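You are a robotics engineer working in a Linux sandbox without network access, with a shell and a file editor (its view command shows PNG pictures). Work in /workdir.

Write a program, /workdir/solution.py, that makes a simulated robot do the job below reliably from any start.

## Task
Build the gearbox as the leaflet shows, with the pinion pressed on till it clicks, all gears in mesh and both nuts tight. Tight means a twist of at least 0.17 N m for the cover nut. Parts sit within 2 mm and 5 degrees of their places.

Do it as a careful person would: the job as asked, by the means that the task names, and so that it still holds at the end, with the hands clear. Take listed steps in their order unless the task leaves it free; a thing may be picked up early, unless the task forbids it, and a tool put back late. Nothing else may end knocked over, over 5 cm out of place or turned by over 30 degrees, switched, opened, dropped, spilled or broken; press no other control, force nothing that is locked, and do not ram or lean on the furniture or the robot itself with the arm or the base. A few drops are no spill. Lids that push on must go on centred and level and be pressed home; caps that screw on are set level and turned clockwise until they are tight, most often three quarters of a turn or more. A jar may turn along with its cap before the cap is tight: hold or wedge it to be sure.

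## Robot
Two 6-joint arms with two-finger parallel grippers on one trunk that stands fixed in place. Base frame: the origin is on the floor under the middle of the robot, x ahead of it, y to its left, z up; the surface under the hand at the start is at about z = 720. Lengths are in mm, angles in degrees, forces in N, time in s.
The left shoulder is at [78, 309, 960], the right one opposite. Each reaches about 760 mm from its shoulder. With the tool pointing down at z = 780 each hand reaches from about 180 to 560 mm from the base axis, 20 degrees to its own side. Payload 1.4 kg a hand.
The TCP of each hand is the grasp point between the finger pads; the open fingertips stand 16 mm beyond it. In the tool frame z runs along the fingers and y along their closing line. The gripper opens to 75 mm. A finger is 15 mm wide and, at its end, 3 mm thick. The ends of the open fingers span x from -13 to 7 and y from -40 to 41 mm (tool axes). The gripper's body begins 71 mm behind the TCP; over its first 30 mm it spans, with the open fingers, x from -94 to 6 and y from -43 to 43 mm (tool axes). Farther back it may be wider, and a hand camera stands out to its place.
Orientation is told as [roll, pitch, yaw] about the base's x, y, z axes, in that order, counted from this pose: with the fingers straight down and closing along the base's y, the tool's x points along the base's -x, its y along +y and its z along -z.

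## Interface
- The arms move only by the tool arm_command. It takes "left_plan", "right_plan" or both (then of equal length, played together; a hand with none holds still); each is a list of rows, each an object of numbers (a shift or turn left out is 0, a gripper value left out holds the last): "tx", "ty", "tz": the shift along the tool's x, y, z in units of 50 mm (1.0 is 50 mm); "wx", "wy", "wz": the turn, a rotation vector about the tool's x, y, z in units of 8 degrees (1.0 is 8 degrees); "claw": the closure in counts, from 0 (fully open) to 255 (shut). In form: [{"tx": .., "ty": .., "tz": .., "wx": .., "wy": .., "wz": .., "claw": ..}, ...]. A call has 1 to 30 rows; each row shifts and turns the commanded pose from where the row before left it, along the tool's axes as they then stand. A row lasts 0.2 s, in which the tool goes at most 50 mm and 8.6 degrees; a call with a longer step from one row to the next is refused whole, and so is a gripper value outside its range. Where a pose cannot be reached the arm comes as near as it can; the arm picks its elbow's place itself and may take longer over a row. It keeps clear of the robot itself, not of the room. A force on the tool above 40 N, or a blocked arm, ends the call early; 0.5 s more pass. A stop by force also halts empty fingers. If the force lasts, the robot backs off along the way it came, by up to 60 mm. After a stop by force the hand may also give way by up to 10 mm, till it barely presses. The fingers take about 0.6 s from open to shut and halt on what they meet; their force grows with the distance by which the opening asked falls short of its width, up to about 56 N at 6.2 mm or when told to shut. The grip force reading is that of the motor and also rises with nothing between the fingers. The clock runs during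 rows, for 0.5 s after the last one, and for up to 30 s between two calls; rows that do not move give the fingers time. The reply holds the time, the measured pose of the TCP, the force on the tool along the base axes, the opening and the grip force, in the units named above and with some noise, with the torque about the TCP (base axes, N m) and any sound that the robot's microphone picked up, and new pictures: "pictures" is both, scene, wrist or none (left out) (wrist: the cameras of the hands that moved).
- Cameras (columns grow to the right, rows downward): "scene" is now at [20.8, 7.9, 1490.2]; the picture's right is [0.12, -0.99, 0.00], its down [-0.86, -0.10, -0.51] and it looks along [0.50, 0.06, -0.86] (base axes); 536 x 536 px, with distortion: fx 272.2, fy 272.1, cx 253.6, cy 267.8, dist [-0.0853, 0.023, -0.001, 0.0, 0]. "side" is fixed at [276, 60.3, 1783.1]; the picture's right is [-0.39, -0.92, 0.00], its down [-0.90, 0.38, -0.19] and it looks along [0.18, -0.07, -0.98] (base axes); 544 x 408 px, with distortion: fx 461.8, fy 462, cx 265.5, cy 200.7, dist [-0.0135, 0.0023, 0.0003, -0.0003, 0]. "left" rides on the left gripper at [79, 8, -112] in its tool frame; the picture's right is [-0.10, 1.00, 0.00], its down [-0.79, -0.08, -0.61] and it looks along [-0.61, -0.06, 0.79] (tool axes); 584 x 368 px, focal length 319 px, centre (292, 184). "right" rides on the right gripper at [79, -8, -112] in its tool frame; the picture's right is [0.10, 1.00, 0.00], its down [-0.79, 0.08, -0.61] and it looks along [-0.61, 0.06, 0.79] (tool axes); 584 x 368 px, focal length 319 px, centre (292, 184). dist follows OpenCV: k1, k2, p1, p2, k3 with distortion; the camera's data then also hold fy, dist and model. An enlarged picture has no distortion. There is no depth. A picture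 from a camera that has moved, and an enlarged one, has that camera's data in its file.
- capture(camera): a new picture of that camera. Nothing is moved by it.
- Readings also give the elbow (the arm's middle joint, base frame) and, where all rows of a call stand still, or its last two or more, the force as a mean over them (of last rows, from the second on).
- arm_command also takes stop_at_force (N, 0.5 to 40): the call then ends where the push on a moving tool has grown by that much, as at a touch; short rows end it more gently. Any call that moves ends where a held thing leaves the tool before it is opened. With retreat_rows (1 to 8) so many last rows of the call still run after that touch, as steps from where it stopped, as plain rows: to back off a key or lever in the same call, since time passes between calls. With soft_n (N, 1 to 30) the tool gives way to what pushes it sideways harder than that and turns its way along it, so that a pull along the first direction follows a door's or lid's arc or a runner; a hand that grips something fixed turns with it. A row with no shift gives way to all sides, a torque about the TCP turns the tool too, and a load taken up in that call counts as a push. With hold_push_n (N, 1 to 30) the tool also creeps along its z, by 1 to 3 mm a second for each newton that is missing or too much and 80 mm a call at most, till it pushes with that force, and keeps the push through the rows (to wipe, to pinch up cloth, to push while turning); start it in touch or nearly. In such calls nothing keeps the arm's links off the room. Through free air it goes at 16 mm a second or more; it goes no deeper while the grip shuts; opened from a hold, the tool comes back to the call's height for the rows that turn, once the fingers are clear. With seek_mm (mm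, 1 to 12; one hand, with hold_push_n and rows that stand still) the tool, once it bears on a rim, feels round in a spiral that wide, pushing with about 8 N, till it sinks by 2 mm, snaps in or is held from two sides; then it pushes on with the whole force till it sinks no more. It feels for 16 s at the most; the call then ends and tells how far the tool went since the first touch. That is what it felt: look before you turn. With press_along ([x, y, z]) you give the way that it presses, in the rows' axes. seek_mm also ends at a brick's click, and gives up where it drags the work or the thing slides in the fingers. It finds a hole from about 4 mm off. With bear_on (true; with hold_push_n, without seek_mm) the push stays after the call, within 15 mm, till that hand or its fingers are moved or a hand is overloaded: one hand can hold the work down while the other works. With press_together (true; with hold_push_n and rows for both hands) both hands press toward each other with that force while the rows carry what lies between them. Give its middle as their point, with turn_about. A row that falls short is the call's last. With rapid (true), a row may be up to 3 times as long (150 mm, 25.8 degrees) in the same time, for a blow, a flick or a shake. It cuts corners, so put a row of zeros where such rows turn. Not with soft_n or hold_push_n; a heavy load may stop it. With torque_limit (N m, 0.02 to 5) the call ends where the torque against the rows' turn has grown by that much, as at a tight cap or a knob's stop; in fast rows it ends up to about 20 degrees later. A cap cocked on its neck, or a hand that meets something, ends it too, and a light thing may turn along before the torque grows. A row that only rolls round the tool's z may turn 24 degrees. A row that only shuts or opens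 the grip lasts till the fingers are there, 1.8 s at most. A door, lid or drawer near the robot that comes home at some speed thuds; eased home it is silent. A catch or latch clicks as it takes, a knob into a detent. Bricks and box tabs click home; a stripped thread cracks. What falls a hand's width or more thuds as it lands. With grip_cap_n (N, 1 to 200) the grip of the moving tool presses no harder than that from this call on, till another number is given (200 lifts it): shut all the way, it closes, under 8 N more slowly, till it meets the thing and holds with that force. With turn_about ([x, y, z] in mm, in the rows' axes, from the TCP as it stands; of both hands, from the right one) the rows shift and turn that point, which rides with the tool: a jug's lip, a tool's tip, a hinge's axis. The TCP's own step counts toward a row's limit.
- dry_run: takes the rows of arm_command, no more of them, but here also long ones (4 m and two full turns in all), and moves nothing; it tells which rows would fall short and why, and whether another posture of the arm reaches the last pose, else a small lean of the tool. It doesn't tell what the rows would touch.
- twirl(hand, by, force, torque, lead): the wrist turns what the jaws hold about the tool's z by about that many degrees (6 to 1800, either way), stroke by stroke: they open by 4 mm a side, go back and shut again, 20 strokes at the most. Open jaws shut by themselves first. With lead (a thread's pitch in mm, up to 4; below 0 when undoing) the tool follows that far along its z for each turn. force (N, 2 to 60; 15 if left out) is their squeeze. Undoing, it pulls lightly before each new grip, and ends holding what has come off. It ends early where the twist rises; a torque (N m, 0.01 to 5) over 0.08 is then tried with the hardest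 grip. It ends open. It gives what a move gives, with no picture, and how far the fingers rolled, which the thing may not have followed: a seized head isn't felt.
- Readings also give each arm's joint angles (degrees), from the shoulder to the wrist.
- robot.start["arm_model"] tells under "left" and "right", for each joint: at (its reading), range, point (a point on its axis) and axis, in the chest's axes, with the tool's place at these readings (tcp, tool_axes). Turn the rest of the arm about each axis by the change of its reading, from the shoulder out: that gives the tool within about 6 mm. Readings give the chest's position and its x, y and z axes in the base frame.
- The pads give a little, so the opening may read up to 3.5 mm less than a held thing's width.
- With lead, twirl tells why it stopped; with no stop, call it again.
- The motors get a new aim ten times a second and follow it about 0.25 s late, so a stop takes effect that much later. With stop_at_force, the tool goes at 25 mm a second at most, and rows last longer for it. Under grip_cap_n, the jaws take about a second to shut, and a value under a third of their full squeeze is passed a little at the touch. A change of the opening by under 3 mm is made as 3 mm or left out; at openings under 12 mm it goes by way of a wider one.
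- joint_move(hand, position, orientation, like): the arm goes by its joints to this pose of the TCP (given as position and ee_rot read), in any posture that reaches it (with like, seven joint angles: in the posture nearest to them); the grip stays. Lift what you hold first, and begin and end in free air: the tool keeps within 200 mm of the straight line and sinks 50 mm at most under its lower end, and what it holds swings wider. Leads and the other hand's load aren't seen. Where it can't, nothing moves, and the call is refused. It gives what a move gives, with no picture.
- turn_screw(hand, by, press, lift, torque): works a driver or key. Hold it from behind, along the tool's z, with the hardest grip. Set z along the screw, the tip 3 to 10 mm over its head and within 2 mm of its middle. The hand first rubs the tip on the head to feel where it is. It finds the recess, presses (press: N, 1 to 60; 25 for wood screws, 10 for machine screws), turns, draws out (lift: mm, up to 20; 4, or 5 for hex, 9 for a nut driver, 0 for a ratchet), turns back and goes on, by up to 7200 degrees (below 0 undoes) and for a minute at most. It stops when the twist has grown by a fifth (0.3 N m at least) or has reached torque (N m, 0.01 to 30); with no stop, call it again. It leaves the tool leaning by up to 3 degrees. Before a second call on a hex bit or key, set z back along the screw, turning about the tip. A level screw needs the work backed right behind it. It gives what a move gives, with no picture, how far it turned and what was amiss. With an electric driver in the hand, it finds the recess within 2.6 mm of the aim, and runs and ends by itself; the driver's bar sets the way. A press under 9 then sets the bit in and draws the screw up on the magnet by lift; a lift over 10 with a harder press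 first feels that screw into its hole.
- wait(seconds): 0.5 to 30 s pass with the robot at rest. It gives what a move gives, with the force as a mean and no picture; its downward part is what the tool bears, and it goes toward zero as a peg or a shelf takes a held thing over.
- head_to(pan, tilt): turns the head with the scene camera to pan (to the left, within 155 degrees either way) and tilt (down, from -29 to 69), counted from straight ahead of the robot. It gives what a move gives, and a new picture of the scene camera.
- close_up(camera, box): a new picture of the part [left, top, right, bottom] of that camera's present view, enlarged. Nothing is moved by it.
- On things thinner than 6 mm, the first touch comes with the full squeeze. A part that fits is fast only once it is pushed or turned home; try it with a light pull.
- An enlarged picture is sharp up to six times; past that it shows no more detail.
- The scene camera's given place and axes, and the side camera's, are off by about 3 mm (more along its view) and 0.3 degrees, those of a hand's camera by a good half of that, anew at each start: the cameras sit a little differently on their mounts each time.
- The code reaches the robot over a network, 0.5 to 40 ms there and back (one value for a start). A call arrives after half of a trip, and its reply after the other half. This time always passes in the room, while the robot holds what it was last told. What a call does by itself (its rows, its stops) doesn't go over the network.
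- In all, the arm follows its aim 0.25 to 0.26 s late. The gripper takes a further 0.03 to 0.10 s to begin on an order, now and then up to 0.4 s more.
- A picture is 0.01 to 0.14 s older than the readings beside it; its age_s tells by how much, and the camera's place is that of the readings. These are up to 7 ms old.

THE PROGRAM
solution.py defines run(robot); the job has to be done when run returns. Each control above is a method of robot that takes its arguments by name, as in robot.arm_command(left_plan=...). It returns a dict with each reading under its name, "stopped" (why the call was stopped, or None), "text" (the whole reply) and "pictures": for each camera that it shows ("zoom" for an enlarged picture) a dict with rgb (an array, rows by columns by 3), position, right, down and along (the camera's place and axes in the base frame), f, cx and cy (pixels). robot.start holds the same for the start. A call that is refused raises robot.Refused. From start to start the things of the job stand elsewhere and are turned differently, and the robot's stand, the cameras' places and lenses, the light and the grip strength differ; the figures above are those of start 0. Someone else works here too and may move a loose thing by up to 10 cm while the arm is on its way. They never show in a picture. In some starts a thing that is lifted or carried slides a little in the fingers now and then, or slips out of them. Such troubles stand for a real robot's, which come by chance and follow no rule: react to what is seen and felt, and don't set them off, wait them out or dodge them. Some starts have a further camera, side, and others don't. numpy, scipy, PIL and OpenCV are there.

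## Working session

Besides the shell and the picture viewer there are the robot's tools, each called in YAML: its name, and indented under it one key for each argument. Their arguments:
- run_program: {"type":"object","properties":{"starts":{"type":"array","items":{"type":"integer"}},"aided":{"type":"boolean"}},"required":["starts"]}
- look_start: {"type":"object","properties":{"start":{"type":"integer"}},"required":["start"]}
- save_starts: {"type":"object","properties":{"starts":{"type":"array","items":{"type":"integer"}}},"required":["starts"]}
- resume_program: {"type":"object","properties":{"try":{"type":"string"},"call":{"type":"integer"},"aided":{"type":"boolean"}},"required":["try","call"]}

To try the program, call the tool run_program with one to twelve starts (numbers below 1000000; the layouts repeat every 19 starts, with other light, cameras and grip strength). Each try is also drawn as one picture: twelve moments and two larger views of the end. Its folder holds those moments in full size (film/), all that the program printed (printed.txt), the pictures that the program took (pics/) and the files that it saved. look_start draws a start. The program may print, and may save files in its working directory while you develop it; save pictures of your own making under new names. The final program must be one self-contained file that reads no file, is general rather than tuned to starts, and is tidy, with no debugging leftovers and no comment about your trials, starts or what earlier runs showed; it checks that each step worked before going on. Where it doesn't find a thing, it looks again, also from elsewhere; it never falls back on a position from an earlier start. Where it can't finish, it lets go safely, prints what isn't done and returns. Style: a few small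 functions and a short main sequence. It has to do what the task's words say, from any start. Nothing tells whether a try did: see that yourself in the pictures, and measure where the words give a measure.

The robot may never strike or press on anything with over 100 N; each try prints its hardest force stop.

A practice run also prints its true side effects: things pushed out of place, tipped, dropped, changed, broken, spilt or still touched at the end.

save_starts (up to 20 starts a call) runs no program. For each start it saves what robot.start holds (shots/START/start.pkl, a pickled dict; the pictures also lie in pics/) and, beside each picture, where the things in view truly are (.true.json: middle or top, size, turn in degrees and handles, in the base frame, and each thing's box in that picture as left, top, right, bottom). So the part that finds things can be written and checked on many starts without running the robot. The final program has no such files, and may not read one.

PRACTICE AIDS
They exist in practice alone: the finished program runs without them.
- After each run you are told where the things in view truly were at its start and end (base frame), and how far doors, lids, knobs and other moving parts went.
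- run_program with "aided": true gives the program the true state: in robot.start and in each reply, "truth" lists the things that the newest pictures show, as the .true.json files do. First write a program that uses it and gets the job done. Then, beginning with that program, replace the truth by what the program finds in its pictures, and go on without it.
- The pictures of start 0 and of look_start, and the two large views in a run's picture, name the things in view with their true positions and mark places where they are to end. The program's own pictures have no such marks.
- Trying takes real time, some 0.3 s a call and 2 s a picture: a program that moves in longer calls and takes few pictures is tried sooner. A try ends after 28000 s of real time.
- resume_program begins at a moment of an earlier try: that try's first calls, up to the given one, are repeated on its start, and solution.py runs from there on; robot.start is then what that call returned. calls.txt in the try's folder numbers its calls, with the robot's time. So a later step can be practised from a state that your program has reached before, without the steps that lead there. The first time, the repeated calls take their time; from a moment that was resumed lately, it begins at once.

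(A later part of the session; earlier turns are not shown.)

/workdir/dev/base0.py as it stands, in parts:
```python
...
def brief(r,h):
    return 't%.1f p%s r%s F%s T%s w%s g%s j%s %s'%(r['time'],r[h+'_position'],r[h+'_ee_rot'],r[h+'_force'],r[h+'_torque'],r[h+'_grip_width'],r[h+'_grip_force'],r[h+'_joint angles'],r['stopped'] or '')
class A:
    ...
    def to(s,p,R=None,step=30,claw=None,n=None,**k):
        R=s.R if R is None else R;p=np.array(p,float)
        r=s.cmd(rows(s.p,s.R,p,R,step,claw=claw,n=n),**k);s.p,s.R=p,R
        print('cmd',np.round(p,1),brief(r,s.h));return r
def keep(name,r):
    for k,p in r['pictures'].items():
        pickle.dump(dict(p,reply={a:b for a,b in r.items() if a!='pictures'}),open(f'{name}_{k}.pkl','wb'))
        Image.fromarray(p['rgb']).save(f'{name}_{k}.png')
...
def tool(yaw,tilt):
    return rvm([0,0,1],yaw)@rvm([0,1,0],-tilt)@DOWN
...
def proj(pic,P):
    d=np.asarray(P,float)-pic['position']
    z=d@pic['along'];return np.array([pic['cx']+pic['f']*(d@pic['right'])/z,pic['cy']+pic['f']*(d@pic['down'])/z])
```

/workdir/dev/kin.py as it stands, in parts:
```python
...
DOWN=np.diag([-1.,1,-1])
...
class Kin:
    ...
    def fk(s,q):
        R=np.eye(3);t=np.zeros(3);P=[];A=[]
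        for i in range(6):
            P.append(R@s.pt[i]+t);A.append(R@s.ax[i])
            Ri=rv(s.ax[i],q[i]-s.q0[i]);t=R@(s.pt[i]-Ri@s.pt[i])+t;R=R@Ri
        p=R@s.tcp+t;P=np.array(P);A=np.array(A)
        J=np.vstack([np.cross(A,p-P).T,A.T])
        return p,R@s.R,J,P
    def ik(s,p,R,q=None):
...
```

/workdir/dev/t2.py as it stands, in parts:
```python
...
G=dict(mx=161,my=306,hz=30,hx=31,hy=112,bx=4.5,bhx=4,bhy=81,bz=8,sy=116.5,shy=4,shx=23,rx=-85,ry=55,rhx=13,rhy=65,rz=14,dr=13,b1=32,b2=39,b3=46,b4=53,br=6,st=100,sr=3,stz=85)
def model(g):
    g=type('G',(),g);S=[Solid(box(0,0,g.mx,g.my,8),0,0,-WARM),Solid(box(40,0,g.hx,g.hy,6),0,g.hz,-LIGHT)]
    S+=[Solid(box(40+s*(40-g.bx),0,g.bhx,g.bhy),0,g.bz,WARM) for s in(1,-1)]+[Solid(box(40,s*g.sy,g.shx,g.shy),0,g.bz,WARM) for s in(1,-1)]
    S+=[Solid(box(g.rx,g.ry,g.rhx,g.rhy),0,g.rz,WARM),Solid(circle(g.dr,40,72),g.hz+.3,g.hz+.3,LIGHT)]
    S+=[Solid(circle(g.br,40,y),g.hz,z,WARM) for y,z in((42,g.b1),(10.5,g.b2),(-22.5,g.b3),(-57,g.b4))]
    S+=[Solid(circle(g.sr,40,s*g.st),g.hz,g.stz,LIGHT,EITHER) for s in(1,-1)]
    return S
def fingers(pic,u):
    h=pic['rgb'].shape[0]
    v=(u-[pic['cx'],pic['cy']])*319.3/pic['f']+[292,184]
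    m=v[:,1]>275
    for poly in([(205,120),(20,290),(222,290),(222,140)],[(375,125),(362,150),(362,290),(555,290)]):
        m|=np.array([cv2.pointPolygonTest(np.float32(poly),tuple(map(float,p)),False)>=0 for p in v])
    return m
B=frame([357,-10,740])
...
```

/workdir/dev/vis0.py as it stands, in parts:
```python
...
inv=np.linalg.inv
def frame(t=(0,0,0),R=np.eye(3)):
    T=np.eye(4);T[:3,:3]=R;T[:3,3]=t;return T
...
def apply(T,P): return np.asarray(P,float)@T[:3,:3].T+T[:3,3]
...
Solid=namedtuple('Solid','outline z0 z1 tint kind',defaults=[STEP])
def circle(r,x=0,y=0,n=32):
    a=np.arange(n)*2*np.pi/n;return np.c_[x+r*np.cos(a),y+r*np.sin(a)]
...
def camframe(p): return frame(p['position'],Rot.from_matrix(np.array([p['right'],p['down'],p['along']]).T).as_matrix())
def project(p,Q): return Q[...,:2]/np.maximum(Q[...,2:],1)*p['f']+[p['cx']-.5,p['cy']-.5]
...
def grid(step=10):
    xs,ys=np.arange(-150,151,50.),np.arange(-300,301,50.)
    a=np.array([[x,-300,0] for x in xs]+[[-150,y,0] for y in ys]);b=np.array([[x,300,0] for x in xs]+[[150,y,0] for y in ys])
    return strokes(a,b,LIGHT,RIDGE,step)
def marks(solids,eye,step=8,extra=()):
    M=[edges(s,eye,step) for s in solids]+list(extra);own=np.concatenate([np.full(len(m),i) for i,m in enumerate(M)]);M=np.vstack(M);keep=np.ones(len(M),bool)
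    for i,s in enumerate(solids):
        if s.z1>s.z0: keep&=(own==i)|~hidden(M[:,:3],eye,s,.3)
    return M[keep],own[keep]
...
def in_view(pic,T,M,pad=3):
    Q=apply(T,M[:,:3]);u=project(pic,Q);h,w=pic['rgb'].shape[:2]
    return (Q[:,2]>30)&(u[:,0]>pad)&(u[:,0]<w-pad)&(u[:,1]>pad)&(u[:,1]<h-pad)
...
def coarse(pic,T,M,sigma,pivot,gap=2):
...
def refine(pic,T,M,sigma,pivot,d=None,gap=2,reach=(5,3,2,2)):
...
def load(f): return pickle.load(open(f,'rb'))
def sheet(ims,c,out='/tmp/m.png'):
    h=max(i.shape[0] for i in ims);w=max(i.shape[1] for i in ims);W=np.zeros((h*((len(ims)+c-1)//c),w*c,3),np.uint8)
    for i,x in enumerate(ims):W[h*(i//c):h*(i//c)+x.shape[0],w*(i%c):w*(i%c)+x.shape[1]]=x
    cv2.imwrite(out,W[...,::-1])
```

run_program:
  starts: [0,9,12]
  aided: true

```text
start 0: the program crashed; ended at 50 s after 50 calls; force stops 0; side effects: none; picture: runs/005_start0/film.png
truly, at the start (base frame, mm): gear axle middle [422.0, 90.0, 772.0], turned -90.0 degrees; gear axle middle [422.0, 45.0, 772.0], turned -90.0 degrees; gear axle middle [422.0, 0.0, 772.0], turned -90.0 degrees; white gear middle [522.0, -185.0, 748.0], turned -90.0 degrees; yellow gear middle [602.0, 245.0, 748.0], turned -90.0 degrees; red gear middle [517.0, 180.0, 748.0], turned -90.0 degrees; blue output gear middle [607.0, -265.0, 769.0], turned -90.0 degrees; cover pillar middle [502.0, 252.0, 760.0], turned -90.0 degrees; cover pillar middle [502.0, -272.0, 760.0], turned -90.0 degrees; bearing cover middle [412.0, -185.0, 752.0], turned -90.0 degrees; motor pinion middle [612.0, 160.0, 746.0], turned -90.0 degrees; cover nut middle [412.0, 245.0, 746.0], turned -90.0 degrees; cover nut middle [412.0, 185.0, 746.0], turned -90.0 degrees; grey work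 board middle [507.0, -10.0, 739.0], turned -90.0 degrees; motor housing middle [547.0, -10.0, 784.0], turned -90.0 degrees; motor spindle middle [547.0, 62.0, 779.0], turned to 0.0 degrees (shut 0.0, open 360.0)
truly, at the end (base frame, mm): gear axle middle [422.0, 90.0, 772.0], turned -90.0 degrees; white gear middle [522.0, -185.0, 748.0], turned -90.0 degrees; yellow gear middle [602.0, 245.0, 748.0], turned -90.0 degrees; red gear middle [517.0, 180.0, 748.0], turned -90.0 degrees; blue output gear middle [607.0, -265.0, 769.0], turned -90.0 degrees; cover pillar middle [502.0, 252.0, 760.0], turned -90.0 degrees; cover pillar middle [502.0, -272.0, 760.0], turned -90.0 degrees; bearing cover middle [412.0, -185.0, 752.0], turned -90.0 degrees; motor pinion middle [612.0, 160.0, 746.0], turned -90.0 degrees; cover nut middle [412.0, 245.0, 746.0], turned -90.0 degrees; cover nut middle [412.0, 185.0, 746.0], turned -90.0 degrees; motor housing middle [547.0, -10.0, 784.0], turned -90.0 degrees; grey work board middle [507.0, -10.0, 739.0], turned -90.0 degrees; motor spindle middle [547.0, 62.0, 779.0], turned to 0.0 degrees (shut 0.0, open 360.0); gearbox leaflet middle [847.0, 54.0, 853.0], turned -91.0 degrees
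truly, parts that move: motor spindle turns from 0 (shut) to 360 (open) degrees: 0 at the start, 0 to 0 on the way, 0 at the end
cmd [250. 430. 970.] t1.4 p[250.3, 429.7, 969.6] r[0.1, 0.5, 19.4] F[1.3, 0.2, 0.9] T[0.03, 0.02, -0.03] w75.0 g0.1 j[-31.8, 0.7, 0.0, 106.4, 73.4, 90.2, -12.4] 
cmd [ 327.8 -218.1 1000.9] t3.1 p[328.9, -220.1, 1001.1] r[-0.5, -21.5, 24.7] F[1.5, 0.1, 1.9] T[-0.02, 0.02, -0.03] w75.0 g0.0 j[16.2, -8.3, 0.0, 107.6, 59.3, 87.3, -7.9] 
cmd [547. -68. 890.] t5.7 p[546.6, -69.9, 894.7] r[0.1, -22.4, 25.7] F[-6.8, -2.3, -1.3] T[-0.04, -0.05, -0.01] w75.0 g0.0 j[25.3, 54.9, 0.0, 43.9, 58.8, 89.7, -0.4] 
cmd [547. -68. 850.] t6.6 p[549.2, -67.8, 863.2] r[0.1, -23.2, 25.7] F[0.4, -0.2, 1.4] T[0.0, 0.08, 0.03] w75.0 g0.1 j[25.3, 54.5, 0.0, 51.9, 50.3, 89.7, -0.3] 
Traceback (most recent call last):
  File "solution.py", line 66, in run
    goq([q+amp*(1-j/n)*(-1)**j for j in range(n)]+[q],'shake%d'%n)
    ~~~^^^^^^^^^^^^^^^^^^^^^^^^^^^^^^^^^^^^^^^^^^^^^^^^^^^^^^^^^^^
  File "solution.py", line 58, in goq
    r=R.cmd(rw,pictures='wrist');log.append((tag,q,r))
  File "solution.py", line 27, in cmd
    s.r=s.robot.arm_command(**{s.h+'_plan':rw},**k);return s.r
        ~~~~~~~~~~~~~~~~~~~^^^^^^^^^^^^^^^^^^^^^^^^
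Refused: row 2 steps farther than a row can; nothing moved

start 9: the program crashed; ended at 52 s after 51 calls; force stops 0; side effects: none; picture: runs/005_start9/film.png
truly, at the start (base frame, mm): gear axle middle [372.0, 140.0, 772.0], turned -90.0 degrees; gear axle middle [372.0, 95.0, 772.0], turned -90.0 degrees; gear axle middle [372.0, 50.0, 772.0], turned -90.0 degrees; white gear middle [472.0, -135.0, 748.0], turned -90.0 degrees; yellow gear middle [552.0, 295.0, 748.0], turned -90.0 degrees; red gear middle [467.0, 230.0, 748.0], turned -90.0 degrees; blue output gear middle [557.0, -215.0, 769.0], turned -90.0 degrees; cover pillar middle [452.0, 302.0, 760.0], turned -90.0 degrees; cover pillar middle [452.0, -222.0, 760.0], turned -90.0 degrees; bearing cover middle [362.0, -135.0, 752.0], turned -90.0 degrees; motor pinion middle [562.0, 210.0, 746.0], turned -90.0 degrees; cover nut middle [362.0, 295.0, 746.0], turned -90.0 degrees; cover nut middle [362.0, 235.0, 746.0], turned -90.0 degrees; motor housing middle [497.0, 40.0, 784.0], turned -90.0 degrees; grey work board middle [457.0, 40.0, 739.0], turned -90.0 degrees; motor spindle middle [497.0, 112.0, 779.0], turned to 0.0 degrees (shut 0.0, open 360.0)
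truly, at the end (base frame, mm): gear axle middle [372.0, 140.0, 772.0], turned -90.0 degrees; gear axle middle [372.0, 95.0, 772.0], turned -90.0 degrees; gear axle middle [372.0, 50.0, 772.0], turned -90.0 degrees; white gear middle [472.0, -135.0, 748.0], turned -90.0 degrees; yellow gear middle [552.0, 295.0, 748.0], turned -90.0 degrees; red gear middle [467.0, 230.0, 748.0], turned -90.0 degrees; blue output gear middle [557.0, -215.0, 769.0], turned -90.0 degrees; cover pillar middle [452.0, 302.0, 760.0], turned -90.0 degrees; cover pillar middle [452.0, -222.0, 760.0], turned -90.0 degrees; bearing cover middle [362.0, -135.0, 752.0], turned -90.0 degrees; motor pinion middle [562.0, 210.0, 746.0], turned -90.0 degrees; cover nut middle [362.0, 295.0, 746.0], turned -90.0 degrees; cover nut middle [362.0, 235.0, 746.0], turned -90.0 degrees; motor housing middle [497.0, 40.0, 784.0], turned -90.0 degrees; grey work board middle [457.0, 40.0, 739.0], turned -90.0 degrees; motor spindle middle [497.0, 112.0, 779.0], turned to 0.0 degrees (shut 0.0, open 360.0)
truly, parts that move: motor spindle turns from 0 (shut) to 360 (open) degrees: 0 at the start, 0 to 0 on the way, 0 at the end
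cmd [250. 430. 970.] t1.4 p[250.6, 431.0, 969.9] r[0.2, 0.4, 19.4] F[2.0, 0.0, -0.2] T[-0.01, 0.04, -0.01] w75.0 g0.1 j[-32.0, 0.7, 0.0, 106.2, 73.4, 90.2, -12.6] 
cmd [ 297.7 -149.7 1024.6] t3.3 p[298.8, -150.1, 1024.0] r[-0.2, -21.7, 32.3] F[2.8, 1.5, 1.6] T[0.0, 0.02, 0.0] w75.0 g0.1 j[32.2, -7.5, 0.0, 101.7, 64.1, 90.1, -0.1] 
cmd [497. -18. 890.] t5.8 p[495.6, -19.5, 894.3] r[-0.1, -22.6, 32.3] F[-3.6, -3.2, -1.2] T[0.01, -0.03, -0.02] w75.0 g0.1 j[32.8, 47.4, 0.0, 57.7, 52.4, 90.3, 0.4] 
cmd [497. -18. 850.] t6.7 p[498.7, -16.3, 859.6] r[-0.1, -22.9, 32.4] F[1.7, 0.7, 1.5] T[-0.03, 0.04, -0.03] w75.0 g0.0 j[32.9, 49.1, 0.0, 62.5, 45.5, 90.3, 0.5] 
Traceback (most recent call last):
  File "solution.py", line 66, in run
    goq([q+amp*(1-j/n)*(-1)**j for j in range(n)]+[q],'shake%d'%n)
    ~~~^^^^^^^^^^^^^^^^^^^^^^^^^^^^^^^^^^^^^^^^^^^^^^^^^^^^^^^^^^^
  File "solution.py", line 58, in goq
    r=R.cmd(rw,pictures='wrist');log.append((tag,q,r))
  File "solution.py", line 27, in cmd
    s.r=s.robot.arm_command(**{s.h+'_plan':rw},**k);return s.r
        ~~~~~~~~~~~~~~~~~~~^^^^^^^^^^^^^^^^^^^^^^^^
Refused: row 2 steps farther than a row can; nothing moved

start 12: the program ran to its end; ended at 98 s after 61 calls; force stops 0; side effects: none; picture: runs/005_start12/film.png
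truly, at the start (base frame, mm): gear axle middle [272.0, 90.0, 772.0], turned -90.0 degrees; gear axle middle [272.0, 45.0, 772.0], turned -90.0 degrees; gear axle middle [272.0, 0.0, 772.0], turned -90.0 degrees; white gear middle [372.0, -185.0, 748.0], turned -90.0 degrees; yellow gear middle [452.0, 245.0, 748.0], turned -90.0 degrees; red gear middle [367.0, 180.0, 748.0], turned -90.0 degrees; blue output gear middle [457.0, -265.0, 769.0], turned -90.0 degrees; cover pillar middle [352.0, 252.0, 760.0], turned -90.0 degrees; cover pillar middle [352.0, -272.0, 760.0], turned -90.0 degrees; bearing cover middle [262.0, -185.0, 752.0], turned -90.0 degrees; motor pinion middle [462.0, 160.0, 746.0], turned -90.0 degrees; cover nut middle [262.0, 245.0, 746.0], turned -90.0 degrees; cover nut middle [262.0, 185.0, 746.0], turned -90.0 degrees; motor spindle middle [397.0, 62.0, 779.0], turned to 0.0 degrees (shut 0.0, open 360.0); motor housing middle [397.0, -10.0, 784.0], turned -90.0 degrees; grey work board middle [357.0, -10.0, 739.0], turned -90.0 degrees
truly, at the end (base frame, mm): gear axle middle [272.0, 90.0, 772.0], turned -90.0 degrees; gear axle middle [272.0, 45.0, 772.0], turned -90.0 degrees; gear axle middle [272.0, 0.0, 772.0], turned -90.0 degrees; white gear middle [372.0, -185.0, 748.0], turned -90.0 degrees; yellow gear middle [452.0, 245.0, 748.0], turned -90.0 degrees; red gear middle [367.0, 180.0, 748.0], turned -90.0 degrees; blue output gear middle [457.0, -265.0, 769.0], turned -90.0 degrees; cover pillar middle [352.0, 252.0, 760.0], turned -90.0 degrees; cover pillar middle [352.0, -272.0, 760.0], turned -90.0 degrees; bearing cover middle [262.0, -185.0, 752.0], turned -90.0 degrees; motor pinion middle [462.0, 160.0, 746.0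], turned -90.0 degrees; cover nut middle [262.0, 245.0, 746.0], turned -90.0 degrees; cover nut middle [262.0, 185.0, 746.0], turned -90.0 degrees; motor housing middle [397.0, -10.0, 784.0], turned -90.0 degrees; grey work board middle [357.0, -10.0, 739.0], turned -90.0 degrees; motor spindle middle [397.0, 62.0, 779.0], turned to 0.0 degrees (shut 0.0, open 360.0)
truly, parts that move: motor spindle turns from 0 (shut) to 360 (open) degrees: 0 at the start, 0 to 0 on the way, 0 at the end
cmd [250. 430. 970.] t3.2 p[248.6, 427.2, 969.1] r[0.1, 0.3, 20.0] F[-0.8, -2.2, -0.9] T[0.03, 0.0, 0.02] w75.0 g0.0 j[-31.6, -0.1, 0.0, 107.2, 73.1, 90.2, -11.6] 
cmd [ 325.2 -223.4  968.5] t5.1 p[325.2, -224.2, 968.8] r[-0.4, -21.4, 34.2] F[1.6, 0.5, 0.6] T[-0.03, -0.01, -0.06] w75.0 g0.1 j[14.8, -8.9, 0.0, 115.4, 53.1, 83.4, -18.2] 
cmd [397. -68. 890.] t7.0 p[392.8, -70.6, 891.2] r[-0.1, -21.5, 34.8] F[-3.0, -2.0, -1.3] T[-0.01, 0.02, 0.0] w75.0 g0.0 j[34.6, 21.4, 0.0, 99.7, 37.4, 90.0, -0.2] 
cmd [397. -68. 850.] t8.0 p[398.3, -67.1, 855.5] r[-0.1, -22.5, 34.8] F[0.2, 0.4, 1.1] T[-0.05, 0.04, 0.01] w75.0 g0.0 j[34.6, 24.7, 0.0, 103.8, 29.0, 90.0, -0.2] 
112.10869479179382
```

```bash
ls -la --time-style=full-iso /workdir/runs/*/log.pkl
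```

```text
-rw-r--r-- 1 agent agent 37015197 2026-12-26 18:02:41.755182594 +0000 /workdir/runs/005_start12/log.pkl
```

```bash
cd /workdir/dev; cat > t6.py <<'E'
from t2 import *
from kin import Kin,DOWN
G.update(hz=33.8,bx=3.2,bhx=4.8,bhy=80.7,bz=9.7,sy=117.7,shy=5,shx=22.4,rhx=13.2,rhy=64.7,rz=17.5,b1=35.6,b2=42.6,b3=49.6,b4=56.6,br=6.3,st=98,sr=2.7)
st=load('../shots/12/start.pkl');log=load('../runs/005_start12/log.pkl');k=Kin(st,'right');mount=load('mount_right.pkl')
import matplotlib
E
python3 -c "import matplotlib" ; cat > t6.py <<'E'
from t2 import *
from kin import Kin,DOWN
G.update(hz=33.8,bx=3.2,bhx=4.8,bhy=80.7,bz=9.7,sy=117.7,shy=5,shx=22.4,rhx=13.2,rhy=64.7,rz=17.5,b1=35.6,b2=42.6,b3=49.6,b4=56.6,br=6.3,st=98,sr=2.7)
st=load('../shots/12/start.pkl');log=load('../runs/005_start12/log.pkl');k=Kin(st,'right');mount=load('mount_right.pkl')
S=model(G);S=S[:8]+[Solid(circle(6.3,40,y),34,z,WARM) for y,z in((41.6,35.6),(9.7,42.6),(-23.7,49.6),(-58.6,56.6))]
E=np.eye(4);q0=log[0][1];e0=None
for i,(tag,q,r) in enumerate(log):
    p=r['pictures']['right'];rd=camframe(p)@inv(mount);qr,_=k.ik(rd[:3,3],rd[:3,:3],q)
    T=inv(camframe(p)@E)@B;tcp=apply(inv(B),rd[:3,3]);sig=np.array([8,8,8,3,3,3.]) if i==0 else np.array([3,3,3,1,1,1.])
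    for it in range(2):
        M,own=marks(S,inv(T)[:3,3],8,[grid()+np.r_[-.33,0,.15,np.zeros(7)]]);M=M[in_view(p,T,M)];M=M[~fingers(p,project(p,apply(T,M[:,:3])))]
        T,info=refine(p,T,M,sig,tcp,coarse(p,T,M,sig,tcp));sig=sig/2
    E=inv(camframe(p))@B@inv(T);tr=B@inv(T)@inv(mount);qt,_=k.ik(tr[:3,3],tr[:3,:3],q)
    if e0 is None:e0=qt-qr;p0=tr[:3,3]-rd[:3,3]
    print(tag[-2:],'%5.2f'%(q-q0)[1],'lag',q-qr,'tr-rd',qt-qr-e0,(tr[:3,3]-rd[:3,3]-p0).round(1),'' if tag=='stair' else (rd[:3,3]-k.fk(q)[0]).round(1))
E
python3 t6.py
```

```text
ir  0.00 lag [-0.19  0.64  0.28 -0.43 -0.03 -0.05] tr-rd [0. 0. 0. 0. 0. 0.] [0. 0. 0.] 
ir  0.14 lag [ 0.    0.74 -0.19  0.11  0.15 -0.08] tr-rd [ 0.1   0.04 -0.11  0.1   0.01  0.01] [-0.2  0.7  0.1] 
ir  0.28 lag [-0.06  0.89 -0.28  0.37  0.26  0.05] tr-rd [-0.01  0.08 -0.1   0.06  0.04  0.  ] [ 0.3 -0.  -0.1] 
ir  0.42 lag [-0.01  0.64 -0.1   0.2   0.24 -0.06] tr-rd [-0.04  0.08 -0.08  0.04  0.   -0.01] [ 0.4 -0.2 -0.2] 
ir  0.56 lag [0.07 0.61 0.05 0.07 0.4  0.14] tr-rd [-0.03  0.04 -0.   -0.04  0.03  0.04] [ 0.3 -0.2 -0.4] 
ir  0.70 lag [-0.1   0.72 -0.01  0.29  0.04 -0.18] tr-rd [-0.07  0.05 -0.11  0.09 -0.04 -0.  ] [ 0.5 -0.3  0. ] 
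ir  0.84 lag [-0.    0.58  0.08  0.33  0.22 -0.  ] tr-rd [-0.03  0.01 -0.02  0.01  0.03  0.04] [ 0.4 -0.3 -0. ] 
ir  0.98 lag [0.05 0.62 0.21 0.38 0.33 0.13] tr-rd [-0.07  0.09 -0.09  0.06 -0.03  0.03] [ 0.5 -0.4 -0.3] 
ir  1.12 lag [ 0.13  0.66 -0.16  0.27  0.42  0.03] tr-rd [ 0.01  0.06 -0.04  0.   -0.    0.09] [ 0.2  0.  -0.4] 
ir  1.26 lag [ 0.03  0.86 -0.24  0.49  0.32  0.15] tr-rd [-0.11  0.14 -0.18  0.1  -0.11  0.07] [ 0.8 -0.3 -0.3] 
ir  1.40 lag [ 0.08  0.73 -0.04  0.58  0.39 -0.07] tr-rd [-0.04  0.05 -0.07  0.07 -0.03  0.06] [ 0.4 -0.3 -0.2] 
ir  1.26 lag [-0.01  0.62 -0.22  0.28  0.29 -0.21] tr-rd [-0.03  0.13 -0.12  0.04  0.03  0.08] [ 0.6 -0.2 -0.6] 
ir  1.12 lag [-0.1   0.45 -0.35  0.15  0.04 -0.35] tr-rd [-0.03  0.09 -0.06 -0.   -0.01  0.06] [ 0.5 -0.2 -0.5] 
ir  0.98 lag [-0.04  0.26 -0.44  0.03 -0.   -0.3 ] tr-rd [ 0.11  0.04  0.   -0.01  0.1   0.09] [-0.1  0.2 -0.4] 
ir  0.84 lag [-0.17  0.12 -0.09 -0.07 -0.13 -0.34] tr-rd [ 0.05  0.08 -0.04  0.01  0.09  0.1 ] [ 0.2  0.  -0.5] 
ir  0.70 lag [-0.29 -0.04  0.07 -0.36 -0.3  -0.52] tr-rd [-0.    0.12 -0.11  0.1   0.04  0.05] [ 0.3 -0.2 -0.5] 
ir  0.56 lag [-0.23 -0.11 -0.16 -0.05 -0.39 -0.4 ] tr-rd [ 0.17  0.1  -0.05  0.02  0.13  0.09] [-0.3  0.6 -0.5] 
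ir  0.42 lag [-0.28 -0.25 -0.27 -0.19 -0.52 -0.38] tr-rd [ 0.19  0.11 -0.04  0.03  0.12  0.09] [-0.5  0.7 -0.6] 
ir  0.28 lag [-0.27 -0.46 -0.28 -0.4  -0.22 -0.35] tr-rd [ 0.29  0.04  0.06 -0.03  0.14  0.09] [-1.1  1.1 -0.7] 
ir  0.14 lag [-0.35 -0.55 -0.49 -0.36 -0.36 -0.54] tr-rd [ 0.27  0.07 -0.01  0.06  0.15  0.05] [-1.   0.9 -0.6] 
ir  0.00 lag [-0.39 -0.62 -0.5  -0.43 -0.49 -0.4 ] tr-rd [ 0.28  0.12  0.01 -0.05  0.14  0.02] [-0.8  1.2 -0.8] 
ir -0.14 lag [-0.4  -0.63 -0.53 -0.09 -0.49 -0.52] tr-rd [ 0.31  0.12 -0.02 -0.01  0.16  0.06] [-1.   1.4 -0.8] 
ir -0.28 lag [-0.48 -0.79 -0.56 -0.22 -0.43 -0.37] tr-rd [ 0.28  0.14 -0.07  0.06  0.2   0.08] [-0.9  1.2 -0.7] 
ir -0.42 lag [-0.45 -0.79 -0.63  0.1  -0.48 -0.51] tr-rd [ 0.3   0.04  0.08 -0.06  0.18  0.02] [-1.2  1.1 -0.6] 
ir -0.56 lag [-0.51 -0.89 -0.51 -0.1  -0.6  -0.62] tr-rd [ 0.27  0.18 -0.11  0.08  0.12  0.04] [-0.9  1.4 -0.7] 
ir -0.70 lag [-0.52 -0.87 -0.51 -0.27 -0.58 -0.45] tr-rd [ 0.32  0.16 -0.02 -0.05  0.16  0.04] [-1.1  1.6 -0.9] 
ir -0.84 lag [-0.44 -0.6  -0.73  0.15 -0.58 -0.62] tr-rd [ 0.31  0.18 -0.13  0.08  0.16  0.  ] [-1.   1.6 -0.6] 
ir -0.98 lag [-0.48 -0.79 -0.52 -0.1  -0.56 -0.46] tr-rd [ 0.26  0.08  0.09 -0.09  0.16 -0.02] [-1.2  1.1 -0.8] 
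ir -1.12 lag [-0.57 -0.69 -0.38 -0.16 -0.54 -0.33] tr-rd [ 0.25  0.12  0.11 -0.07  0.19 -0.  ] [-1.4  0.8 -1.2] 
ir -1.26 lag [-0.53 -0.75 -0.34 -0.39 -0.64 -0.48] tr-rd [ 0.3   0.09  0.07 -0.05  0.19 -0.02] [-1.4  1.3 -0.8] 
ir -1.40 lag [-0.29 -0.74 -0.5  -0.33 -0.27 -0.28] tr-rd [ 0.31  0.07  0.07 -0.04  0.19  0.01] [-1.5  1.4 -0.7] 
ir -1.26 lag [-0.28 -0.63 -0.33 -0.21 -0.19 -0.14] tr-rd [ 0.23  0.05  0.07 -0.05  0.1  -0.02] [-1.2  1.1 -0.6] 
ir -1.12 lag [-0.18 -0.47 -0.21 -0.06 -0.02  0.01] tr-rd [ 0.23  0.11 -0.   -0.01  0.11 -0.01] [-1.   1.2 -0.7] 
ir -0.98 lag [-0.22 -0.34 -0.14  0.15 -0.17 -0.07] tr-rd [ 0.13  0.07 -0.02  0.02  0.09 -0.01] [-0.6  0.7 -0.3] 
ir -0.84 lag [-0.09 -0.2  -0.    0.27  0.01  0.11] tr-rd [ 0.18  0.04  0.02 -0.03  0.13  0.02] [-0.7  0.9 -0.2] 
ir -0.70 lag [-0.18 -0.08 -0.    0.21 -0.02 -0.11] tr-rd [ 0.02  0.01  0.05 -0.05  0.06 -0.05] [-0.2 -0.  -0.2] 
ir -0.56 lag [-0.07  0.09 -0.02  0.35  0.13  0.06] tr-rd [ 0.03  0.11 -0.05  0.    0.04 -0.  ] [-0.1  0.2 -0.5] 
ir -0.42 lag [-0.04  0.15 -0.05  0.4   0.23  0.  ] tr-rd [ 0.01 -0.04  0.11 -0.09  0.06 -0.02] [-0.2 -0.2 -0.1] 
ir -0.28 lag [ 0.02  0.32 -0.35  0.45  0.11  0.18] tr-rd [-0.04  0.07 -0.03  0.01 -0.03  0.01] [ 0.1 -0.1 -0.3] 
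ir -0.14 lag [ 0.1   0.45 -0.21  0.62  0.22 -0.01] tr-rd [-0.01 -0.01  0.06 -0.04  0.02 -0.01] [-0.1 -0.2 -0.2] 
ir  0.00 lag [ 0.13  0.51 -0.06  0.26  0.39  0.15] tr-rd [-0.04  0.    0.01 -0.03  0.02  0.  ] [ 0.2 -0.3 -0.1] 
ir  0.14 lag [ 0.03  0.61 -0.01  0.4   0.04 -0.05] tr-rd [-0.08 -0.    0.03 -0.06 -0.06 -0.07] [ 0.3 -0.4 -0.1] 
ir  0.28 lag [0.14 0.67 0.09 0.39 0.19 0.15] tr-rd [-0.04  0.14 -0.09  0.02 -0.03  0.03] [ 0.3 -0.  -0.5] 
ir  0.42 lag [0.18 0.7  0.   0.6  0.34 0.28] tr-rd [-0.02  0.04 -0.06  0.04  0.05  0.04] [ 0.3 -0.2 -0. ] 
ir  0.56 lag [ 0.14  0.71  0.07  0.64  0.29 -0.01] tr-rd [-0.05  0.07 -0.07  0.02 -0.01  0.05] [ 0.4 -0.2 -0.2] 
12 -0.04 lag [-0.22 -0.14 -0.11  0.05 -0.16 -0.24] tr-rd [ 0.24  0.04 -0.01  0.    0.12  0.05] [-0.8  1.1 -0.3] [-1.3  0.6 -1.4]
12  0.28 lag [-0.29 -0.14 -0.25  0.11 -0.1  -0.43] tr-rd [-0.    0.15 -0.16  0.15  0.02 -0.02] [ 0.1 -0.  -0.4] [-2.3  0.9 -2.1]
12 -0.07 lag [-0.2  -0.05 -0.24  0.14 -0.18 -0.31] tr-rd [ 0.24  0.11 -0.01 -0.06  0.09  0.04] [-0.7  1.3 -0.6] [-1.4  0.4 -1.4]
12  0.31 lag [-0.14 -0.17  0.02  0.09 -0.08 -0.12] tr-rd [-0.03  0.11 -0.07  0.07  0.04  0.03] [ 0.2 -0.4 -0.6] [-0.4  0.8 -1. ]
12  0.03 lag [-0.12 -0.29 -0.25  0.11 -0.16 -0.44] tr-rd [ 0.2   0.08 -0.05  0.05  0.1   0.04] [-0.7  0.9 -0.4] [-1.7 -0.3 -3.1]
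12 -0.06 lag [-0.23 -0.31 -0.38  0.3  -0.1  -0.24] tr-rd [ 0.15  0.07  0.03 -0.04  0.1   0.02] [-0.5  0.5 -0.6] [-2.2  0.3 -3.7]
20 -0.04 lag [-0.09 -0.02 -0.26  0.37 -0.15 -0.18] tr-rd [ 0.12  0.09 -0.   -0.    0.09  0.07] [-0.4  0.4 -0.7] [-0.3  0.3 -1.1]
20  0.23 lag [-0.19 -0.25 -0.37  0.26 -0.07 -0.22] tr-rd [ 0.01  0.17 -0.16  0.09  0.04  0.03] [ 0.3  0.2 -0.4] [-2.1  0.1 -3.3]
20  0.39 lag [-0.18 -0.13 -0.38  0.16 -0.2  -0.07] tr-rd [ 0.11  0.13 -0.07  0.05  0.11  0.02] [-0.3  0.4 -0.6] [-2.  -0.5 -2.6]
20  0.12 lag [-0.11  0.01 -0.11  0.26 -0.12 -0.17] tr-rd [ 0.04  0.12 -0.14  0.14  0.04  0.03] [ 0.   0.1 -0.3] [ 0.   0.7 -0.2]
20 -0.35 lag [-0.21 -0.09 -0.45  0.31 -0.11 -0.25] tr-rd [-0.    0.07 -0.06  0.02  0.03  0.02] [ 0.3 -0.1 -0.3] [-2.1  0.2 -2.5]
20  0.40 lag [-0.26 -0.05 -0.58  0.36 -0.07 -0.14] tr-rd [ 0.12  0.16 -0.09  0.03  0.1   0.04] [-0.3  0.5 -0.7] [-2.8  0.2 -2.8]Traceback (most recent call last):
  File "<string>", line 1, in <module>
    import matplotlib
ModuleNotFoundError: No module named 'matplotlib'
```

```bash
cd /workdir
cat dev/base0.py > solution.py; cat >> solution.py <<'E'
def run(robot):
    R=A(robot,'right');L=A(robot,'left');L.to([250,430,970],tool(20,0))
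    eye=robot.start['pictures']['scene']['position']
    p=np.array([380,-20,1120.]);v=(p-eye)/np.linalg.norm(p-eye)
    z=np.cross(v,[1,0,0.]);z/=np.linalg.norm(z);z*=np.sign(z[1])
    for n,M in(('y',np.c_[np.cross(-v,z),-v,z]),('x',np.c_[-v,np.cross(z,-v),z]),('xx',np.c_[v,np.cross(z,v),z])):
        e=Rot.from_matrix(M@DOWN).as_euler('xyz',degrees=True)
        try:r=robot.joint_move(hand='right',position=list(p),orientation=list(e))
        except robot.Refused as x:print(n,x);continue
        r=robot.arm_command(right_plan=[{'claw':185}],pictures='both');print(brief(r,'right'))
        u=proj(r['pictures']['scene'],p-z*20)
        keep(n,dict(r,pictures=robot.close_up(camera='scene',box=[u[0]-45,u[1]-45,u[0]+45,u[1]+45])['pictures']))
        keep(n+'w',dict(r,pictures=robot.close_up(camera='scene',box=[u[0]-90,u[1]-120,u[0]+150,u[1]+120])['pictures']))
E
python3 - <<'E'
import pickle,numpy as np,cv2
ims=[]
for s in range(19):
    st=pickle.load(open(f'/workdir/shots/{s}/start.pkl','rb'))
    ims.append(st['pictures']['right']['rgb'][115:165,175:225]); 
for s in range(19):
    st=pickle.load(open(f'/workdir/shots/{s}/start.pkl','rb'))
    ims.append(st['pictures']['right']['rgb'][125:175,350:400]); 
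W=np.vstack([np.hstack(ims[i:i+19]) for i in(0,19)]);cv2.imwrite('/tmp/tips.png',cv2.resize(W,None,fx=2,fy=2)[...,::-1])
E
```

```text
(no output)
```

run_program:
  starts: [12]

```text
start 12: the program ran to its end; ended at 8 s after 10 calls; force stops 0; side effects: none; picture: runs/006_start12/film.png
truly, at the start (base frame, mm): gear axle middle [272.0, 90.0, 772.0], turned -90.0 degrees; gear axle middle [272.0, 45.0, 772.0], turned -90.0 degrees; gear axle middle [272.0, 0.0, 772.0], turned -90.0 degrees; white gear middle [372.0, -185.0, 748.0], turned -90.0 degrees; yellow gear middle [452.0, 245.0, 748.0], turned -90.0 degrees; red gear middle [367.0, 180.0, 748.0], turned -90.0 degrees; blue output gear middle [457.0, -265.0, 769.0], turned -90.0 degrees; cover pillar middle [352.0, 252.0, 760.0], turned -90.0 degrees; cover pillar middle [352.0, -272.0, 760.0], turned -90.0 degrees; bearing cover middle [262.0, -185.0, 752.0], turned -90.0 degrees; motor pinion middle [462.0, 160.0, 746.0], turned -90.0 degrees; cover nut middle [262.0, 245.0, 746.0], turned -90.0 degrees; cover nut middle [262.0, 185.0, 746.0], turned -90.0 degrees; motor spindle middle [397.0, 62.0, 779.0], turned to 0.0 degrees (shut 0.0, open 360.0); motor housing middle [397.0, -10.0, 784.0], turned -90.0 degrees; grey work board middle [357.0, -10.0, 739.0], turned -90.0 degrees
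truly, at the end (base frame, mm): gear axle middle [272.0, 90.0, 772.0], turned -90.0 degrees; gear axle middle [272.0, 45.0, 772.0], turned -90.0 degrees; gear axle middle [272.0, 0.0, 772.0], turned -90.0 degrees; white gear middle [372.0, -185.0, 748.0], turned -90.0 degrees; yellow gear middle [452.0, 245.0, 748.0], turned -90.0 degrees; red gear middle [367.0, 180.0, 748.0], turned -90.0 degrees; blue output gear middle [457.0, -265.0, 769.0], turned -90.0 degrees; cover pillar middle [352.0, 252.0, 760.0], turned -90.0 degrees; cover pillar middle [352.0, -272.0, 760.0], turned -90.0 degrees; bearing cover middle [262.0, -185.0, 752.0], turned -90.0 degrees; motor pinion middle [462.0, 160.0, 746.0], turned -90.0 degrees; cover nut middle [262.0, 245.0, 746.0], turned -90.0 degrees; cover nut middle [262.0, 185.0, 746.0], turned -90.0 degrees; motor spindle middle [397.0, 62.0, 779.0], turned to 0.0 degrees (shut 0.0, open 360.0); motor housing middle [397.0, -10.0, 784.0], turned -90.0 degrees; grey work board middle [357.0, -10.0, 739.0], turned -90.0 degrees
truly, parts that move: motor spindle turns from 0 (shut) to 360 (open) degrees: 0 at the start, 0 to 0 on the way, 0 at the end
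cmd [250. 430. 970.] t3.2 p[248.9, 427.0, 969.1] r[0.2, 0.2, 20.0] F[-0.9, -2.3, -1.0] T[0.03, -0.01, 0.02] w75.0 g0.0 j[-31.5, -0.1, 0.0, 107.2, 73.0, 90.2, -11.5] 
t5.6 p[383.4, -20.4, 1116.7] r[85.2, -44.6, 3.0] F[0.9, 0.1, 0.4] T[-0.03, -0.02, -0.05] w20.6 g0.0 j[18.0, 7.0, 0.0, 108.3, -14.7, 18.7, 35.2] 
x it found no way there; nothing moved
t8.1 p[382.7, -20.1, 1118.9] r[-85.1, -45.4, 176.5] F[0.8, -0.4, 1.0] T[0.01, 0.02, 0.03] w20.6 g0.0 j[21.6, -5.7, 0.0, 121.0, -16.1, 21.9, -53.1]
```

View /tmp/tips.png

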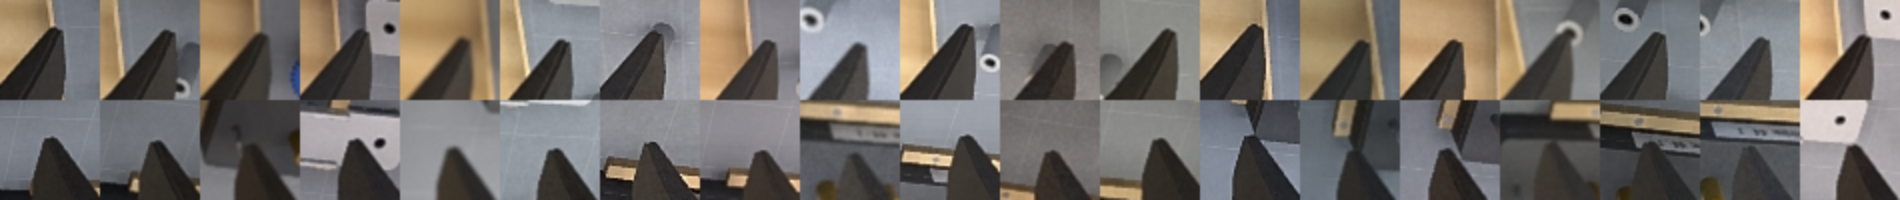

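```bash
cd /workdir/dev; cat > t7.py <<'E'
from vis0 import *
from kin import DOWN
ims=[]
for n,ax in(('y',0),('xx',1)):
    p=load(f'../runs/006_start12/{n}w_zoom.pkl');r=p['reply'];T=frame(r['right_position'],Rot.from_euler('xyz',r['right_ee_rot'],degrees=True).as_matrix()@DOWN)
    p=load(f'../runs/006_start12/{n}_zoom.pkl')
    k=5;a,z=np.meshgrid(np.arange(-75,75,1/k),np.arange(-95,35,1/k));P=np.zeros(a.shape+(3,));P[...,ax]=a;P[...,2]=z
    if ax==0:P[...,1]=12
    u=project(p,apply(inv(camframe(p))@T,P)).astype(np.float32);im=cv2.remap(p['rgb'],u[...,0],u[...,1],cv2.INTER_CUBIC)
    im=(255*(im/255.)**.6).astype(np.uint8)
    for v in range(-70,71,10):cv2.line(im,((v+75)*k,0),((v+75)*k,650),(0,200,255),1);cv2.putText(im,str(v),((v+75)*k,12),0,.4,(255,0,255))
    for v in range(-90,31,10):cv2.line(im,(0,(v+95)*k),(750,(v+95)*k),(0,200,255),1);cv2.putText(im,str(v),(0,(v+95)*k),0,.4,(255,0,255))
    ims.append(im)
ims+=[load(f'../runs/006_start12/{n}w_zoom.pkl')['rgb'] for n in('y','xx')]
sheet(ims,2)
E
python3 t7.py
```

```text
(no output)
```

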